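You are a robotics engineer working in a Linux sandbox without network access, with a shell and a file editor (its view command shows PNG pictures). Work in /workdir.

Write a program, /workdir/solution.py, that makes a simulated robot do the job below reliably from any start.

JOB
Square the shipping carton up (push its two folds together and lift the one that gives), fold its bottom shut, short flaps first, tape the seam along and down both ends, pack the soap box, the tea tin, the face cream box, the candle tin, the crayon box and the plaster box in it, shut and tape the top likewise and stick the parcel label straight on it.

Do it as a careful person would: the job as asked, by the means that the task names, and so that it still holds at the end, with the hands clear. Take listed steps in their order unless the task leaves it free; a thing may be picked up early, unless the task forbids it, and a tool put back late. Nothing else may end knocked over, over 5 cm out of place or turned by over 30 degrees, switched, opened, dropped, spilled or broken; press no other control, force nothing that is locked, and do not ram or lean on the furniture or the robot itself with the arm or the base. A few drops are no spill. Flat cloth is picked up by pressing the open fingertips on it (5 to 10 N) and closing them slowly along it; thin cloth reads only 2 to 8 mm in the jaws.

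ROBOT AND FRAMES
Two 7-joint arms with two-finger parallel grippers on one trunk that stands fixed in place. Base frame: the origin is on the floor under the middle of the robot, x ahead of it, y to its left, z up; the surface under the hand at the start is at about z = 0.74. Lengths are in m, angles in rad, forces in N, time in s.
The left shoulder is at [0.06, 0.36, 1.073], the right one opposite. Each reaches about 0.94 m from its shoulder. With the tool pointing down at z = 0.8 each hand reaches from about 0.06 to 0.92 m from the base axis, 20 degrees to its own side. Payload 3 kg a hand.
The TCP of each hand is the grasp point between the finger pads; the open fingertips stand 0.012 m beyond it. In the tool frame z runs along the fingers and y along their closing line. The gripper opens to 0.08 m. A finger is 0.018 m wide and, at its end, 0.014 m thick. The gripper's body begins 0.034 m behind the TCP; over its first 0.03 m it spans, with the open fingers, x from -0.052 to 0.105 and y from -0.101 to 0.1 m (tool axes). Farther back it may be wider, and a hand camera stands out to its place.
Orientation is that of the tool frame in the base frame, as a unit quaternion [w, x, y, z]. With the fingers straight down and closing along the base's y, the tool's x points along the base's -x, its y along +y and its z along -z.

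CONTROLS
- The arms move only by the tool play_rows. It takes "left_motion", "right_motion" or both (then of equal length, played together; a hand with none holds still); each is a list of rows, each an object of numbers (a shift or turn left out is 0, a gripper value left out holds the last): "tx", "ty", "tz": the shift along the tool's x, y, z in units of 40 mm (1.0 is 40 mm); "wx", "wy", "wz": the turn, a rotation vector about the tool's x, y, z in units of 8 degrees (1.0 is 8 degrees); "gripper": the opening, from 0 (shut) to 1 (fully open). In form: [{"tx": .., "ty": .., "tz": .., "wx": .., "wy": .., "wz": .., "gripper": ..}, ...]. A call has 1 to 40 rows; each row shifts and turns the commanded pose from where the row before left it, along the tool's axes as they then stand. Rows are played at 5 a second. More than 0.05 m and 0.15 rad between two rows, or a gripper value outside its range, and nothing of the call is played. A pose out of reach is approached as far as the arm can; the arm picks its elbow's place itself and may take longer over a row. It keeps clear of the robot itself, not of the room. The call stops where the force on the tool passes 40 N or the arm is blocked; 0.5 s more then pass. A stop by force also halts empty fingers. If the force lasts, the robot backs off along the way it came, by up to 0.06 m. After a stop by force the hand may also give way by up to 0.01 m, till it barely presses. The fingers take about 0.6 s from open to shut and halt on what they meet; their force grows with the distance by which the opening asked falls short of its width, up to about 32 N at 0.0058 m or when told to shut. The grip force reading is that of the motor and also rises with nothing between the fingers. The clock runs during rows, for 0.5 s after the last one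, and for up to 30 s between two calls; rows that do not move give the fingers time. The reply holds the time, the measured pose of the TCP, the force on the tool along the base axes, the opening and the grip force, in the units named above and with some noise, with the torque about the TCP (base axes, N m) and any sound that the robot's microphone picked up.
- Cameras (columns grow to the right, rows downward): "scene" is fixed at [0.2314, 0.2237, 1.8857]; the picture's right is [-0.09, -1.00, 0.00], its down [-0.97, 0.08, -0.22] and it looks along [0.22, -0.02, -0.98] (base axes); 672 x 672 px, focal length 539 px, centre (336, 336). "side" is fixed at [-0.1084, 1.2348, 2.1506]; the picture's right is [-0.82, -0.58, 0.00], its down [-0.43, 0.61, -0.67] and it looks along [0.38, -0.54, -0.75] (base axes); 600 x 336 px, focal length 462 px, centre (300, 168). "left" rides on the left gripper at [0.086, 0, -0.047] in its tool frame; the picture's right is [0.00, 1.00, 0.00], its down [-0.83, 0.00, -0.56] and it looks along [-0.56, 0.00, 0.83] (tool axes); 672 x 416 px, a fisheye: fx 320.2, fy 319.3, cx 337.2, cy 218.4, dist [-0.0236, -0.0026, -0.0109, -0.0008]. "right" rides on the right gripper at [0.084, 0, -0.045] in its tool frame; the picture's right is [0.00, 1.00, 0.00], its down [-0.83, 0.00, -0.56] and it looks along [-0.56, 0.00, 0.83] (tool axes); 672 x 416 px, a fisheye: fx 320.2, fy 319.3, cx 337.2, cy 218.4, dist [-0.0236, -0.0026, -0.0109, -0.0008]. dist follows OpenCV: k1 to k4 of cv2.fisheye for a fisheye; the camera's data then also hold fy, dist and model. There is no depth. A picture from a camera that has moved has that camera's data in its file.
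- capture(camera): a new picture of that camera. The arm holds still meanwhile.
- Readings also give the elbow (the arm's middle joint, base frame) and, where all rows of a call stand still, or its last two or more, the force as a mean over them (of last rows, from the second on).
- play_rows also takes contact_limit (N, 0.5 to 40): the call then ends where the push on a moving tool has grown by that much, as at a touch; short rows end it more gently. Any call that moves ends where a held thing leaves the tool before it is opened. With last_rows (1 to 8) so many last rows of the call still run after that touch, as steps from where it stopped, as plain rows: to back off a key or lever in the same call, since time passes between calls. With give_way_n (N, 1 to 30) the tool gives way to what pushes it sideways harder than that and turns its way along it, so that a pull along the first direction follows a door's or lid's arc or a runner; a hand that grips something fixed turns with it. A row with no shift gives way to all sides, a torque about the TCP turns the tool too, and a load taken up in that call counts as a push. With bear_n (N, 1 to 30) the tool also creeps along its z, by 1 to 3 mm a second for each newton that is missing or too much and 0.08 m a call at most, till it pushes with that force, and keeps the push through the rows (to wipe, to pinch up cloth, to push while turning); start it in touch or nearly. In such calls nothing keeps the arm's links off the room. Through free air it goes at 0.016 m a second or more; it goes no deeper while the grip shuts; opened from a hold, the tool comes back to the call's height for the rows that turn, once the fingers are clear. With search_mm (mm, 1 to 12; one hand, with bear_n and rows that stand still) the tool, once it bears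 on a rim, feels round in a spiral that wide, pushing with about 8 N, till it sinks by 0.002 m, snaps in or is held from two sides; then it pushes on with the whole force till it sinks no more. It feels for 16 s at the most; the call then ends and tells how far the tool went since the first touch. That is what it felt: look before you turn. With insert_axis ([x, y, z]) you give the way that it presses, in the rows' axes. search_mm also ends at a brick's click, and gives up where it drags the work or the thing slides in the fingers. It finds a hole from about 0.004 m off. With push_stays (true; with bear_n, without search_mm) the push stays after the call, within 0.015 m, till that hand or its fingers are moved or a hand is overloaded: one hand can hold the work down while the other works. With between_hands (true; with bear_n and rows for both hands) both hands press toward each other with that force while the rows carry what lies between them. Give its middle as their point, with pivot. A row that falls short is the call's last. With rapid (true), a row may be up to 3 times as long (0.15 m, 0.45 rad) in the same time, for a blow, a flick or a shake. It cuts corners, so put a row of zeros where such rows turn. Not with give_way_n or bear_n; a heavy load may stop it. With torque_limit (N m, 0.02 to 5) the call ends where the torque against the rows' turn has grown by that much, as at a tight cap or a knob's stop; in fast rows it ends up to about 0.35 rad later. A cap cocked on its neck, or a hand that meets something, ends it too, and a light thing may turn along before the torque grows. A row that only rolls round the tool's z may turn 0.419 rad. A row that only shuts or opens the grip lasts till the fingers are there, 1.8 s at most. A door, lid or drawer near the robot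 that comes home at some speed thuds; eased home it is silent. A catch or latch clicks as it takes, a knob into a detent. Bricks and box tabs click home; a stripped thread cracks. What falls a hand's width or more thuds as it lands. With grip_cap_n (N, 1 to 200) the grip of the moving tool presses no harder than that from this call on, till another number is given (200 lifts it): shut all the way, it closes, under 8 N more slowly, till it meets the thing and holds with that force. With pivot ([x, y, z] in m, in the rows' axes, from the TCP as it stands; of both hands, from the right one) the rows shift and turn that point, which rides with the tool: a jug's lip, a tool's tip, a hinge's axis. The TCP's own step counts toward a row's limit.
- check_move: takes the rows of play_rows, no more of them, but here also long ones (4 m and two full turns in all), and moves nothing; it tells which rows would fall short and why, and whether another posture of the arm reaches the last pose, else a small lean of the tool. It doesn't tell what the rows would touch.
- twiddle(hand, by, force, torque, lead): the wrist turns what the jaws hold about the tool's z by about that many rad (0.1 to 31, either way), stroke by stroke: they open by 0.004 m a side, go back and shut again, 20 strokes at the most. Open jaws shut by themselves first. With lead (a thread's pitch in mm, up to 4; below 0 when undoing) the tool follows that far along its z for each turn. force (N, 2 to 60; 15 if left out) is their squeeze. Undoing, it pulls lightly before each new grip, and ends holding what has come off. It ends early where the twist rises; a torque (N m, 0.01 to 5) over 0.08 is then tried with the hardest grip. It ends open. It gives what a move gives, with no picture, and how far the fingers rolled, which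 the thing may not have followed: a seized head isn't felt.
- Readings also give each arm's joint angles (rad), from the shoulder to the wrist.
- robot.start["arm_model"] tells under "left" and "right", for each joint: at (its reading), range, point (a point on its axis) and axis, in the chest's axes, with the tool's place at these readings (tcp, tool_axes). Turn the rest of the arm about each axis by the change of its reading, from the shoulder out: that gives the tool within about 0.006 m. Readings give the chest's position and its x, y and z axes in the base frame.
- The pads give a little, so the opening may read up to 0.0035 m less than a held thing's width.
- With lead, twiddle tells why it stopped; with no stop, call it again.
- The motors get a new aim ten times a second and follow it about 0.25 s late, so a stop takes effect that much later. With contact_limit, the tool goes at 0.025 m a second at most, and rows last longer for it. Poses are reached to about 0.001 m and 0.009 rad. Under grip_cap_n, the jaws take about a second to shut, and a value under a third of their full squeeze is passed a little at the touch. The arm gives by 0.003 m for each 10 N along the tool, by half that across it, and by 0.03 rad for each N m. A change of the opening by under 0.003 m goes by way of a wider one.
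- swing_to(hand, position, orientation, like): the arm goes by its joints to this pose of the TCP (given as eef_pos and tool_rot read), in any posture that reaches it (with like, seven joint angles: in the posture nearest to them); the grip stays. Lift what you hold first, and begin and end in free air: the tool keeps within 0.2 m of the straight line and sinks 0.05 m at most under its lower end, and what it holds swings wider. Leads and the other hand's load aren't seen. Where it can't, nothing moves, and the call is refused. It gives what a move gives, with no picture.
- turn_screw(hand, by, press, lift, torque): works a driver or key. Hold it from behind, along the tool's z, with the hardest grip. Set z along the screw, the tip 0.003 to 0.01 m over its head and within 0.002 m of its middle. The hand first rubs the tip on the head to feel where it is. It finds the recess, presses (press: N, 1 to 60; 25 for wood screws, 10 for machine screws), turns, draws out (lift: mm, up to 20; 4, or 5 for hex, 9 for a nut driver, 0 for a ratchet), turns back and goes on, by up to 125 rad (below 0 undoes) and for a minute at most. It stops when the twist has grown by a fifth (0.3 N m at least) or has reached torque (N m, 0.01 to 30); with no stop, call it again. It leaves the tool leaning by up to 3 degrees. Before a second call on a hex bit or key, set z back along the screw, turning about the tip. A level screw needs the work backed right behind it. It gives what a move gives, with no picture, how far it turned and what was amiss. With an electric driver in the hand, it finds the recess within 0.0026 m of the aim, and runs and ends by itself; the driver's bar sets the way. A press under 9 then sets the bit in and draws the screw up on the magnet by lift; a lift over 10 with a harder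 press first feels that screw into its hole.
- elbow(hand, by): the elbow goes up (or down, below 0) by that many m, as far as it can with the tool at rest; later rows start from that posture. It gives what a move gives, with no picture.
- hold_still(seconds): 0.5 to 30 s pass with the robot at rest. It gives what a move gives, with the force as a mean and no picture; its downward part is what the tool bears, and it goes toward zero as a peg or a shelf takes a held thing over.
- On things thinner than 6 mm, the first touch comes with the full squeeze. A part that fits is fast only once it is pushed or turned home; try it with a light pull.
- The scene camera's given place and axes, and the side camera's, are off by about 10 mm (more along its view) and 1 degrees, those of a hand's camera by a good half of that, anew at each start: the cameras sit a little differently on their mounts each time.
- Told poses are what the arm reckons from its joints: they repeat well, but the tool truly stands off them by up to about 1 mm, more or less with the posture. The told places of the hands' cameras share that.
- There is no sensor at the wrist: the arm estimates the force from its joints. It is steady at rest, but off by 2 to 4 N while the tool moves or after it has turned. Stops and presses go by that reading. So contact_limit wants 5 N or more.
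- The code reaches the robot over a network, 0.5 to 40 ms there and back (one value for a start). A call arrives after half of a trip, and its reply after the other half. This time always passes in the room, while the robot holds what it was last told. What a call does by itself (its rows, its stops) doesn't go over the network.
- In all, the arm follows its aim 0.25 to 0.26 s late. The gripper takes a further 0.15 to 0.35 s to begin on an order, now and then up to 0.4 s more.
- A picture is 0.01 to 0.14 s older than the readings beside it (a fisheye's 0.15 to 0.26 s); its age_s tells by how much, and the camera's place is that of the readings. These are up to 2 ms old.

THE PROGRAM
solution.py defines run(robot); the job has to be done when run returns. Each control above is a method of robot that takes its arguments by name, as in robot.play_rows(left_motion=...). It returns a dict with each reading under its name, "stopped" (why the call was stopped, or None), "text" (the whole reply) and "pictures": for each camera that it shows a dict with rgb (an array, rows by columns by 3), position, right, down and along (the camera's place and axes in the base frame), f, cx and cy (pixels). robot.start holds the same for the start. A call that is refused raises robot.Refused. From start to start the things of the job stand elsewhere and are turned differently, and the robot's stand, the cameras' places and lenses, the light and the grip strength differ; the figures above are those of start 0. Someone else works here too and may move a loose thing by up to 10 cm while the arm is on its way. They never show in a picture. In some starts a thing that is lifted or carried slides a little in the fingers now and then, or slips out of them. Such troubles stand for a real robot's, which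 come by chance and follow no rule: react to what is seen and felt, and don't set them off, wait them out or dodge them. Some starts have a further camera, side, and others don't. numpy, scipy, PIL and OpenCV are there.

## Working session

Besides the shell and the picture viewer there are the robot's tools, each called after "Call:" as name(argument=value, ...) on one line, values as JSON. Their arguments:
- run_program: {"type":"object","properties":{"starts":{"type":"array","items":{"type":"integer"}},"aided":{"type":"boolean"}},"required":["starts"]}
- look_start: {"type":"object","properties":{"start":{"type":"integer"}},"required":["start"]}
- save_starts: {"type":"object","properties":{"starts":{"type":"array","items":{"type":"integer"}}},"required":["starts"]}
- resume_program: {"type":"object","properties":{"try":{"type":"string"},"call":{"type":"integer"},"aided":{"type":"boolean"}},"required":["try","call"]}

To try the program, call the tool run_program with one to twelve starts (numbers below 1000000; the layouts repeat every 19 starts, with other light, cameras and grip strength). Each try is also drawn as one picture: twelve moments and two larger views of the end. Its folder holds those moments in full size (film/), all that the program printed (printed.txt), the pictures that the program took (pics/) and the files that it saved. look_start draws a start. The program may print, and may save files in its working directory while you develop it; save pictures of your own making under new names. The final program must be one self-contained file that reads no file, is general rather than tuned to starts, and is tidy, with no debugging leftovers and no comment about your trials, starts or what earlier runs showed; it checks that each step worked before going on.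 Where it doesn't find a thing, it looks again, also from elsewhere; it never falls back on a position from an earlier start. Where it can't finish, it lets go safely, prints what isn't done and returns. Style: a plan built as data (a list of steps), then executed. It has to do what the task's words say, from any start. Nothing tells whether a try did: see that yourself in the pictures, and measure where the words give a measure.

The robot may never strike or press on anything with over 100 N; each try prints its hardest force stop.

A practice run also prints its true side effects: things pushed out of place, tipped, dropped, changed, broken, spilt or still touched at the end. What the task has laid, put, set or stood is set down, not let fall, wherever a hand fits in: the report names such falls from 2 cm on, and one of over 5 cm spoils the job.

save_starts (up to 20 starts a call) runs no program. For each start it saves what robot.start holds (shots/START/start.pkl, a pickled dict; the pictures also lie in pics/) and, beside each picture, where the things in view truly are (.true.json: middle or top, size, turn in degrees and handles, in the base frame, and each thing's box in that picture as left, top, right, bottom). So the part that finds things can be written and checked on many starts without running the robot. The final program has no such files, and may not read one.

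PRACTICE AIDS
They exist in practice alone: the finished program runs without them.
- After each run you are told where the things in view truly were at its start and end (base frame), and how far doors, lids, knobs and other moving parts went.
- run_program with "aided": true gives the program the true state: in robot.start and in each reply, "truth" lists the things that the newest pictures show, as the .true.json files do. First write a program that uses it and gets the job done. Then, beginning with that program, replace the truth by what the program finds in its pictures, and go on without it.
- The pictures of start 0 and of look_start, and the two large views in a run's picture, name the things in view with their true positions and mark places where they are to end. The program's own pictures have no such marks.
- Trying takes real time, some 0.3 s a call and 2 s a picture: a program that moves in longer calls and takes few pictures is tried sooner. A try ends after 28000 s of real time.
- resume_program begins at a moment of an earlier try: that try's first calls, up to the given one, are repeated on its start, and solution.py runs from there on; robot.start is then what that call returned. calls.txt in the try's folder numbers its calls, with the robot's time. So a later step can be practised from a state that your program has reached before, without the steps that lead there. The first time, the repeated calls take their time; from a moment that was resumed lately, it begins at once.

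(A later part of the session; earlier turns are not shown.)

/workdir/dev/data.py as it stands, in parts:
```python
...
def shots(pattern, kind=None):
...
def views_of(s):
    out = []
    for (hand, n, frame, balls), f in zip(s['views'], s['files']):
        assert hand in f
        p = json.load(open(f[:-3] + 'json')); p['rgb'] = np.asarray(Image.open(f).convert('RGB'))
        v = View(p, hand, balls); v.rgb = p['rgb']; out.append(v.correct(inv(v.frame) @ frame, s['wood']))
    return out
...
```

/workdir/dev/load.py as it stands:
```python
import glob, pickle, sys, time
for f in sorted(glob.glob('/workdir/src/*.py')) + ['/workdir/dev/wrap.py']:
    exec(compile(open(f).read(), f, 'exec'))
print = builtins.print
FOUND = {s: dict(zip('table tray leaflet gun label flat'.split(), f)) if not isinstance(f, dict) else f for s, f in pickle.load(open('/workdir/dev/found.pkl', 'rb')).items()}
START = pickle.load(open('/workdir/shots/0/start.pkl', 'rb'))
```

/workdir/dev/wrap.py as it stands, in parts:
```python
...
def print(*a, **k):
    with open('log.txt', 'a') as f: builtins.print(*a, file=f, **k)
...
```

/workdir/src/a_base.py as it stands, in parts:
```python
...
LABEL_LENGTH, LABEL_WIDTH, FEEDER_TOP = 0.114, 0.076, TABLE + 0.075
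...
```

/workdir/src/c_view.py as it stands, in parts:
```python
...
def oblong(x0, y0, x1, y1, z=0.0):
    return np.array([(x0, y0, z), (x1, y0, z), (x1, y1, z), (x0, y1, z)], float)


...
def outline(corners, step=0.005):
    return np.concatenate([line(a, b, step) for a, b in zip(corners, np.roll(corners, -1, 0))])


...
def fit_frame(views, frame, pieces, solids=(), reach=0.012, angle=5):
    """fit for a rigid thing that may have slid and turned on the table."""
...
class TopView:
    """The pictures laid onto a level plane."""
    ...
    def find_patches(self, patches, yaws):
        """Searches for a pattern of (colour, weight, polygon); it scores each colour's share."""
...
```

```bash
cd /workdir; dev/lg 062 9 12 | cut -c1-130 | head -60
```

```text
--- 062_start11
== 9 start the tape on the bottom's far end (call 133,cpu 0,07:50)
WAY right .34 swings 1 [ .3 .3 .2 2.3 -.1 .5 .6] [-1.9 -1. 1.6 1.6 1.9 2. 1.5]
 #134 play4 t=259.8 R(.524,-.111,1.014) F(-1,-1,-8) o21.9 M.2 | C=472,168,876,-173,90 bluet@r=28,0,-19,17,26 
 #135 swin t=262.3 R(.551,-.117,1.357) F(-2,-2,-4) o21.9 M.1 | 
 #136 swin t=265.0 R(.645,-.019,1.312) F(-0,-4,-5) o21.9 M.1 | 
 #137 play4 t=266.3 R(.644,-.020,1.143) F(3,-4,-4) o21.9 M.2 | 
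 #138 play2 t=267.2 R(.643,-.020,1.087) F(0,-4,-5) o21.9 M.2 | 
 #139 play2 t=268.1 R(.643,-.018,1.087) F(1,-6,-5) o21.9 M.1 | 
 #140 play2 t=269.0 R(.644,-.016,1.087) F(1,-4,-6) o22.1 M.1 | bluet@r=30,-0,-15,17,19 
 #141 play2 t=269.9 R(.643,-.014,1.087) F(3,-7,-5) o22.1 M.2 | bluet@r=31,-0,-11,17,10 
 #142 play2 t=270.9 R(.643,-.013,1.087) F(2,-8,-7) o22.1 M.1 | bluet@r=32,-0,-5,17,1 
 #143 play2 t=271.8 R(.642,-.004,1.088) F(2,-8,-4) o21.9 M.1 | bluet@r=32,0,-2,17,-6 
 #144 play2 t=272.8 R(.644,-.016,1.125) F(2,-5,-6) o21.9 M.0 | 
 #145 play2 t=273.9 R(.638,.026,1.165) F(3,-4,-5) o21.9 M.2 | 
 #146 play2 t=274.9 R(.625,.112,1.170) F(1,-7,-3) o21.9 M.3 | 
 #147 play2 t=277.1 R(.626,.112,1.141) F(-2,1,-2) o21.9 M.3 | heard: rip STOP stopped in row 2 (right hand): the force on the tool
 #148 play1 t=278.6 R(.625,.113,1.146) F(-1,3,-6) o21.9 M.2 | 
 #149 play2 t=279.5 R(.625,.112,1.141) F(-1,3,1) o21.9 M.1 | 
 #150 play2 t=280.4 R(.651,.115,1.156) F(-0,2,-8) o21.9 M.0 | bbf=89 fbf=88 
 #151 play2 t=281.3 R(.704,.121,1.145) F(0,2,-5) o21.9 M-.0 | 
 #152 play2 t=282.2 R(.737,.124,1.114) F(0,2,-6) o21.9 M-.1 | 
 #153 play2 t=283.1 R(.748,.126,1.061) F(3,3,-6) o21.9 M-.2 | 
 #154 play2 t=284.2 R(.758,.126,1.027) F(2,1,-7) o21.9 M-.2 | heard: snap 
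 #155 play2 t=285.1 R(.754,.126,1.023) F(8,2,-6) o23.2 M-.8 | bluet@r=31,-2,-2,22,-7 heard: rip 
 #156 play2 t=286.1 R(.750,.124,1.038) F(7,2,-6) o23.5 M-.9 | 
 #157 play2 t=287.0 R(.746,.125,1.051) F(6,4,-6) o23.7 M-.9 | heard: rip 
 #158 play2 t=287.9 R(.743,.124,1.066) F(6,4,-6) o23.7 M-1.1 | 
 #159 play2 t=288.9 R(.734,.123,1.078) F(6,2,-6) o23.7 M-.9 | heard: rip 
 #160 play2 t=289.8 R(.721,.122,1.088) F(6,2,-7) o23.9 M-.7 | 
 #161 play2 t=290.7 R(.709,.121,1.098) F(6,1,-6) o23.9 M-.5 | 
 #162 play2 t=291.7 R(.696,.120,1.108) F(1,2,-6) o23.9 M-.3 | 
 #163 play2 t=292.6 R(.683,.118,1.118) F(2,2,-7) o23.7 M-.2 | 
 #164 play2 t=293.5 R(.671,.117,1.124) F(2,2,-5) o23.5 M-.3 | 
 #165 play2 t=294.4 R(.658,.116,1.131) F(5,4,-4) o23.0 M-.3 | 
 #166 play2 t=295.3 R(.646,.114,1.137) F(4,3,-4) o22.5 M-.3 | bluet@r=30,-1,-2,19,-6 
 #167 play2 t=296.2 R(.637,.113,1.144) F(1,2,-4) o22.1 M-.2 | 
 #168 play2 t=297.1 R(.628,.112,1.149) F(1,2,-0) o21.9 M.2 | heard: rip 
 #169 play2 t=298.0 R(.622,.111,1.146) F(2,4,8) o21.9 M.3 | 
 #170 play1 t=298.8 R(.615,.110,1.145) F(1,2,7) o21.9 M.4 | fbf=90 heard: rip 
== 10 tape the bottom's seam and near end (call 170,cpu 6,07:52)
 #171 play5 t=300.3 R(.610,.110,1.109) F(0,2,0) o22.1 M.5 | bluet@r=30,1,-2,17,-5 heard: rip 
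 #172 play2 t=301.3 L(.432,.084,.971) F(-0,1,0) o59.8 | 
WAY left .04 swings 1 [ 1.7 -.2 -1. 2.5 -.2 .8 .9] [ .1 -.2 .3 2.6 1.2 .7 -2. ]
 #173 play1 t=302.9 L(.432,.085,1.011) F(-1,0,-0) o79.8 | 
 #174 swin t=307.4 L(.470,.152,1.015) F(-6,1,-1) o79.8 | 
 #175 play1 t=308.1 L(.470,.152,.975) F(-5,2,1) o79.8 | 
 #176 play2 t=309.0 L(.470,.152,.949) F(-5,1,1) o79.8 | 
 #177 play2 t=310.0 L(.470,.152,.944) F(-7,2,3) o79.8 | 
 #178 play2 t=310.9 L(.470,.152,.944) F(-9,1,14) o79.8 | 
 #179 play1 t=311.6 L(.470,.152,.944) F(-10,2,20) o79.8 | 
 #180 play25 t=317.1 R(.225,.066,1.097) F(1,3,1) o22.3 M-.4 | heard: rip,rip,rip,rip 
 #181 play15 t=320.6 R(.195,.062,1.010) F(-4,3,3) o25.1 M-.8 | bluet@r=32,-5,-2,27,-5 heard: rip 
 #182 play8 t=322.7 R(.256,.070,1.064) F(-3,2,5) o27.4 M-.9 | bluet@r=31,-9,-2,33,-5 heard: rip 
 #183 play2 t=323.6 R(.276,.072,1.070) F(-3,0,7) o27.6 M-1.2 | heard: rip 
 #184 play2 t=324.6 R(.296,.074,1.072) F(-1,2,7) o29.2 | bluet@r=31,-11,-2,36,-5 heard: rip 
 #185 play1 t=325.3 R(.301,.074,1.066) F(-1,3,8) o30.1 | 
 #186 play7 t=327.3 R(.265,.070,1.164) F(-2,0,-6) o22.1 M.3 | bluet@r=29,1,-2,16,-4 heard: rip 
 #187 play3 t=328.4 L(.463,.212,1.025) F(-6,1,1) o79.8 | C=470,172,876,-173,90 
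```

```bash
cd /workdir; for r in 056_start5 053_start4 055_start4 054_start2 056_start8 053_start2; do dev/lg $r 9 10 | grep -E "^---| R\(" | head -22 | grep -v swin | sed -E 's/ t=[0-9.]*//; s/ play/p/; s/heard: //; s/bluet@r=//; s/ (fbf|bbf|ftf|btf)=[0-9]*//g; s/STOP.*/STOP/' | awk 'NR==1||NR>3' | cut -c1-110; done
```

```text
--- 056_start5
 #136p27 R(.673,.090,1.135) F(1,2,-5) o21.8 M.2 | rip 
 #137p1 R(.669,.091,1.140) F(2,1,-5) o21.8 M.2 | 
 #138p2 R(.668,.091,1.135) F(2,2,-3) o21.8 M.2 | 
 #139p2 R(.668,.091,1.134) F(3,2,3) o21.8 M.3 | 
 #140p5 R(.650,.091,1.101) F(3,2,5) o21.8 M.8 | snap 
 #150p18 R(.273,.101,1.095) F(-3,1,-1) o21.8 M.5 | 
 #151p13 R(.242,.103,1.011) F(-11,1,-2) o23.7 M1.6 | lw=92 C=524,171,876,179,90 40,4,-13,10,-19 
 #152p8 R(.301,.101,1.060) F(-10,1,-2) o23.9 M1.4 | 
 #153p2 R(.320,.101,1.067) F(-12,2,0) o25.2 M1.9 | 39,7,-13,7,-19 
 #154p2 R(.338,.103,1.073) F(-20,1,16) o26.0 M1.8 | 39,8,-12,4,-21 
 #155p1 R(.341,.104,1.070) F(-26,2,28) o27.3 M1.8 | 
 #156p7 R(.313,.099,1.161) F(0,1,-5) o22.3 M.2 | 42,2,-16,15,-16 
 #204p3 R(.543,-.142,.944) F(0,-1,-5) o21.8 M.2 | 
 #207p1 R(.630,-.010,.996) F(1,1,-1) o14.1 | 
 #208p5 R(.630,-.011,1.071) F(1,1,-1) o14.1 | 
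--- 053_start4
 #112p26 R(.705,.032,1.132) F(1,0,-6) o21.9 M.2 | rip,rip 
 #113p4 R(.698,.033,1.100) F(0,-0,-2) o21.9 M.3 | 
 #120p20 R(.320,.063,1.094) F(-0,-2,-7) o21.9 M.6 | snap,rip 
 #121p3 R(.307,.065,1.083) F(1,0,-7) o21.9 M.4 | 
 #122p11 R(.286,.070,1.015) F(-18,2,11) o23.0 M-1.0 | C=580,121,876,-177,90 45,-2,-12,22,-18 
 #123p8 R(.346,.064,1.070) F(-22,0,21) o23.9 M-.4 |-9 C=585,126,876,-169,90 
 #124p2 R(.366,.061,1.076) F(-23,-1,24) o23.9 M-.3 |-12 C=588,129,875,-165,90 
 #125p2 R(.391,.057,1.077) F(1,0,-6) o22.1 M.4 |-4 C=596,134,876,-162,90 44,1,-13,16,-18 STOP
 #126p2 R(.393,.058,1.064) F(0,1,-5) o22.1 M.5 | 
 #127p7 R(.357,.060,1.164) F(-1,0,-6) o22.1 M.4 | snap 
 #184p1 R(.609,-.272,.830) F(1,-1,-2) o21.9 M.4 | 
 #185p2 R(.609,-.272,.755) F(0,1,-4) o21.9 M.2 | 
 #186p1 R(.609,-.273,.755) F(-0,1,-0) o35.9 | bluet=566,-272,769,0,0 
 #187p13 R(.609,-.272,.955) F(0,1,-2) o35.9 | 
 #201p1 R(.609,-.271,.830) F(0,-0,-4) o21.9 M.3 | 
 #202p2 R(.609,-.272,.755) F(-0,0,-2) o21.9 M.2 | 
 #203p1 R(.609,-.271,.755) F(-0,1,0) o35.9 | 
 #204p13 R(.609,-.271,.955) F(-2,0,-1) o35.9 | 
 #218p1 R(.610,-.270,.830) F(-0,0,-3) o21.9 M.2 | 
--- 055_start4
 #112p5 R(.834,.021,1.053) F(-0,3,-5) o21.9 M.2 | 
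 #113p2 R(.843,.021,1.025) F(-2,2,-4) o21.9 M.1 | 
 #114p2 R(.841,.018,1.023) F(8,1,-6) o22.8 M-.9 | 44,-2,-17,21,-16 rip 
 #115p6 R(.834,.018,1.066) F(10,2,-4) o23.5 M-.9 | rip 
 #116p6 R(.803,.024,1.097) F(0,2,-6) o21.9 M.3 | 43,-0,-17,18,-16 rip 
 #117p7 R(.756,.027,1.125) F(1,1,-6) o21.9 M.2 | 
 #118p5 R(.719,.031,1.134) F(0,1,-7) o21.9 M.2 | 
 #119p1 R(.715,.030,1.139) F(0,0,-8) o21.9 M.4 | 
 #120p2 R(.714,.031,1.133) F(-1,0,-6) o21.9 M.3 | 
 #121p2 R(.715,.032,1.131) F(-1,1,-5) o21.9 M.3 | 
 #122p1 R(.715,.032,1.129) F(-0,1,-4) o21.9 M.4 | 
 #123p1 R(.714,.032,1.129) F(1,1,2) o21.9 M.5 | 
 #124p1 R(.705,.032,1.127) F(0,1,2) o21.9 M.6 | rip 
 #125p1 R(.704,.032,1.123) F(1,2,3) o21.9 M.7 | 
 #126p1 R(.702,.032,1.111) F(-0,2,4) o21.9 M.9 | rip 
 #127p2 R(.695,.033,1.097) F(2,0,3) o21.9 M1.1 | 
 #134p13 R(.322,.064,1.091) F(-2,1,0) o21.9 M.3 | rip,rip 
 #135p3 R(.308,.065,1.078) F(-0,0,-5) o21.9 M.5 | 
 #136p3 R(.297,.066,1.060) F(2,-1,-5) o21.9 M.6 | 
--- 054_start2
 #131p5 R(.829,-.001,1.054) F(0,-4,-9) o21.9 M-.2 | 
 #132p2 R(.837,-.001,1.026) F(-1,-2,-11) o21.9 M-.5 | 
 #133p2 R(.834,-.003,1.024) F(4,-2,-10) o24.0 M-1.1 | 37,-4,-20,24,-6 rip 
 #134p6 R(.826,-.002,1.066) F(3,-3,-12) o24.9 M-.9 | 37,-6,-20,27,-6 rip 
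 #135p6 R(.798,.001,1.099) F(5,-3,-10) o24.9 M-.8 | rip 
 #136p7 R(.750,.004,1.127) F(-0,-2,-11) o21.9 M-.3 | 36,0,-19,18,-8 
 #137p5 R(.713,.007,1.136) F(1,-4,-9) o21.9 M-.1 | 
 #138p1 R(.708,.007,1.140) F(1,-3,-10) o21.9 M-.1 | 
 #139p2 R(.708,.007,1.136) F(1,-2,-4) o21.9 M.1 | rip 
 #140p1 R(.708,.007,1.136) F(2,-3,-1) o21.9 M.1 | 
 #141p1 R(.699,.007,1.134) F(1,-3,-2) o21.9 M.0 | 
 #142p1 R(.699,.007,1.130) F(0,-3,-2) o21.9 M.1 | rip 
 #143p1 R(.698,.008,1.118) F(1,-3,-1) o21.9 M.3 | 
 #144p2 R(.692,.007,1.103) F(0,-3,-2) o21.9 M.6 | rip 
 #150p20 R(.312,.032,1.093) F(-1,-1,-6) o21.9 M.2 | C=567,93,876,176,90 38,1,-17,17,-11 rip,rip,rip 
 #151p3 R(.298,.034,1.083) F(1,-2,-7) o21.9 M.2 | 
 #152p3 R(.286,.034,1.063) F(-0,-1,-7) o21.9 M.3 | 
 #153p2 R(.283,.035,1.048) F(-3,-0,-6) o22.2 M.8 | 
 #154p3 R(.284,.034,1.032) F(-4,-0,-5) o24.6 M.9 | 36,6,-16,9,-12 rip 
--- 056_start8
 #116p8 R(.696,.204,1.019) F(-3,-2,-4) o21.8 M.7 | 
 #117p27 R(.573,.182,1.135) F(-2,-0,-5) o21.8 M.9 | 36,-0,-17,17,-12 rip,rip,rip 
 #118p1 R(.569,.181,1.140) F(-2,1,-4) o21.8 M.9 | 
 #119p2 R(.570,.181,1.136) F(-2,1,3) o21.8 M1.0 | rip 
 #120p1 R(.569,.181,1.136) F(-1,1,5) o21.8 M1.0 | 
 #121p5 R(.553,.178,1.103) F(-3,-0,4) o21.8 M1.4 | rip 
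 #128p20 R(.180,.109,1.097) F(-1,3,4) o21.8 M.8 | rip,rip,rip 
 #129p14 R(.149,.104,1.011) F(-10,2,-2) o24.8 M2.4 | C=415,227,876,-169,90 37,5,-16,8,-13 rip 
 #130p8 R(.209,.115,1.060) F(-6,1,-5) o24.8 M2.1 | snap 
 #131p5 R(.219,.117,1.162) F(-3,3,-4) o21.8 M1.1 | 37,-0,-17,17,-12 
--- 053_start2
 #131p26 R(.699,.008,1.134) F(1,-2,-8) o21.9 M-.1 | rip 
 #132p4 R(.692,.008,1.103) F(0,-2,-2) o21.9 M.4 | rip 
 #139p20 R(.313,.031,1.094) F(-1,-2,-5) o21.9 M.2 | 37,0,-18,18,-9 rip,rip,rip,rip 
 #140p3 R(.300,.033,1.082) F(-1,-1,-7) o21.9 M.6 | 
 #141p11 R(.284,.033,1.011) F(-5,0,-5) o25.8 M1.1 | 36,7,-16,5,-11 rip,rip 
 #142p8 R(.344,.030,1.060) F(-4,-1,-9) o25.8 M.8 | snap 
 #143p5 R(.352,.029,1.162) F(-0,-2,-10) o22.2 M.0 | 34,1,-18,17,-9 
 #194p23 R(.817,.004,1.139) F(-0,-2,-10) o21.9 M-.3 | 
 #197p8 R(.841,.004,1.032) F(0,-2,-10) o21.9 M-.2 | 
 #198p26 R(.702,.012,1.133) F(1,-4,-8) o21.9 M-.0 | 
 #199p1 R(.702,.011,1.174) F(1,-3,-8) o21.9 M.1 | 
 #201p23 R(.562,-.376,.829) F(0,-1,-3) o21.9 M.3 | 
 #202p2 R(.563,-.375,.755) F(-1,1,-1) o21.9 M-.3 | 41,-0,-16,17,-14 
 #203p1 R(.563,-.375,.755) F(-0,1,-0) o36.0 | 
 #204p13 R(.561,-.376,.956) F(0,2,-2) o36.0 | 
 #217p23 R(.816,.005,1.138) F(0,-4,-11) o21.9 M-.3 | 
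 #220p8 R(.842,.004,1.032) F(1,-4,-11) o21.9 M-.5 | 
 #221p26 R(.703,.012,1.133) F(2,-1,-10) o21.9 M-.2 | 
 #222p1 R(.703,.011,1.174) F(1,-3,-10) o21.9 M-.2 | 
```

```bash
cd /workdir; cat dev/data.py; cat > /tmp/t.py <<'E'
exec(open('/workdir/dev/data.py').read())
a, b = LABEL_LENGTH / 2, LABEL_WIDTH / 2
paper = oblong(-a, -b, a, b)
for s in shots('05[1236]*', 'label'):
    if s['step'] != 0: continue
    views = views_of(s); k = dict(s['args'][0]); z = k.pop('z')
    top = TopView(views, z, **k); out = []
    for extra in ([], [("dark", 0.5, oblong(-0.03, y, 0.08, y + 0.016)) for y in (-0.058, 0.042)]):
        f, sc = top.find_patches([("white", 2, paper), ("white", -1.7, oblong(-a - 0.014, -b - 0.014, a + 0.014, b + 0.014))] + extra, range(-90, 90, 6))
        out.append(f'{f[:2,3].round(3)} {sc:.2f} q{fit_frame(views, f, outline(paper, 0.003), reach=0.008)[1]:.2f}')
    print(s['dir'][-11:], s['truth'].get('parcel label', {}).get('centre'), *out)
E
python3 /tmp/t.py
```

```text
"""recorded views with truth"""
exec(open('/workdir/dev/load.py').read())
import json, os
from PIL import Image
exec(open('/workdir/dev/aid.py').read().split('def record(')[0])
def shots(pattern, kind=None):
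    for d in sorted(glob.glob('/workdir/runs/' + pattern)):
        if not os.path.exists(d + '/shots.pkl'): continue
        pics = [p for p in sorted(glob.glob(d + '/pics/*.png'), key=lambda p: int(os.path.basename(p).split('_')[0])) if '/000_' not in p]
        S = pickle.load(open(d + '/shots.pkl', 'rb'))
        ok = lambda o: all(v[1] + o <= len(pics) and v[0] in pics[v[1] - 1 + o] and norm(json.load(open(pics[v[1] - 1 + o][:-3] + 'json'))['position'] - v[2][:3, 3]) < .025 for s in S for v in s['views'])
        off = next((o for o in (0, 1, 2) if ok(o)), None)
        if off is None: continue
        for k, s in enumerate(S):
            if kind and s['kind'] != kind: continue
            s['name'] = f"{os.path.basename(d).replace('start', '')}:{k} step {s['step']}"; s['files'] = [pics[v[1] - 1 + off] for v in s['views']]
            yield s
def views_of(s):
    out = []
    for (hand, n, frame, balls), f in zip(s['views'], s['files']):
        assert hand in f
        p = json.load(open(f[:-3] + 'json')); p['rgb'] = np.asarray(Image.open(f).convert('RGB'))
        v = View(p, hand, balls); v.rgb = p['rgb']; out.append(v.correct(inv(v.frame) @ frame, s['wood']))
    return out
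def draw(view, *sets, gamma=.7, scale=1):
    im = np.ascontiguousarray(np.uint8(255 * (view.rgb / 255) ** gamma)); im = cv2.resize(im, None, fx=scale, fy=scale, interpolation=cv2.INTER_CUBIC)
    for (pieces, solids), col in zip(sets, ((0, 255, 0), (255, 0, 0), (0, 0, 255))):
        for p in view.pixels(pieces.mean(1)[view.sees(pieces.mean(1), solids)]): cv2.circle(im, tuple(np.int32(np.rint((p + .5) * scale - .5))), 0 if scale == 1 else 1, col, -1)
    return im
def save(ims, cols=2, name='m'):
    ims = ims + [ims[0] * 0] * (-len(ims) % cols)
    Image.fromarray(np.vstack([np.hstack(ims[i:i + cols]) for i in range(0, len(ims), cols)])).save(f'/workdir/pics/{name}.png')Traceback (most recent call last):
  File "/tmp/t.py", line 6, in <module>
    views = views_of(s); k = dict(s['args'][0]); z = k.pop('z')
                                                     ~~~~~^^^^^
KeyError: 'z'
```

```bash
cd /workdir; sed -i "s/k.pop('z')/k.pop('z', FEEDER_TOP)/; s/s\['dir'\]\[-11:\]/s['name']/" /tmp/t.py; python3 /tmp/t.py
```

```text
051_0:2 step 0 [0.479, -0.321, 0.815] [ 0.478 -0.322] 0.90 q0.86 [ 0.478 -0.322] 1.82 q0.86
051_1:2 step 0 [0.494, -0.325, 0.815] [ 0.494 -0.326] 0.85 q0.86 [ 0.494 -0.326] 1.81 q0.86
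051_2:2 step 0 [0.625, -0.524, 0.815] [ 0.622 -0.53 ] 0.82 q0.77 [ 0.622 -0.526] 1.63 q0.77
051_3:2 step 0 [0.691, -0.48, 0.815] [ 0.69  -0.482] 0.80 q0.81 [ 0.69  -0.478] 1.71 q0.81
051_4:2 step 0 [0.722, -0.429, 0.815] [ 0.726 -0.43 ] 0.77 q0.83 [ 0.722 -0.43 ] 1.64 q0.83
051_6:2 step 0 [0.532, -0.38, 0.815] [ 0.534 -0.382] 0.77 q0.86 [ 0.534 -0.378] 1.70 q0.86
051_7:2 step 0 [0.61, -0.374, 0.815] [ 0.61  -0.374] 0.83 q0.84 [ 0.61  -0.374] 1.78 q0.84
051_8:2 step 0 [0.589, -0.378, 0.815] [ 0.59  -0.382] 0.80 q0.84 [ 0.59  -0.378] 1.74 q0.84
052_2:2 step 0 [0.625, -0.524, 0.815] [ 0.626 -0.53 ] 0.82 q0.78 [ 0.622 -0.526] 1.66 q0.78
052_3:2 step 0 [0.691, -0.48, 0.815] [ 0.69  -0.478] 0.81 q0.81 [ 0.69  -0.478] 1.71 q0.81
052_4:2 step 0 [0.722, -0.429, 0.815] [ 0.726 -0.43 ] 0.77 q0.83 [ 0.722 -0.43 ] 1.65 q0.83
052_8:2 step 0 [0.589, -0.378, 0.815] [ 0.59  -0.382] 0.80 q0.85 [ 0.59  -0.378] 1.75 q0.85
053_2:2 step 0 [0.625, -0.524, 0.815] [ 0.626 -0.53 ] 0.82 q0.78 [ 0.626 -0.526] 1.61 q0.78
053_4:2 step 0 [0.722, -0.429, 0.815] [ 0.722 -0.43 ] 0.76 q0.83 [ 0.722 -0.426] 1.65 q0.83
056_11:2 step 0 [0.598, -0.27, 0.815] [ 0.598 -0.27 ] 0.83 q0.85 [ 0.598 -0.27 ] 1.77 q0.85
056_2:2 step 0 [0.625, -0.524, 0.815] [ 0.626 -0.53 ] 0.84 q0.76 [ 0.626 -0.526] 1.66 q0.77
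056_5:2 step 0 [0.632, -0.28, 0.815] [1.118 0.714] 0.77 q0.22 [ 0.63  -0.282] 1.69 q0.86
056_8:2 step 0 [0.589, -0.378, 0.815] [ 0.59  -0.382] 0.80 q0.84 [ 0.59  -0.378] 1.74 q0.84
```

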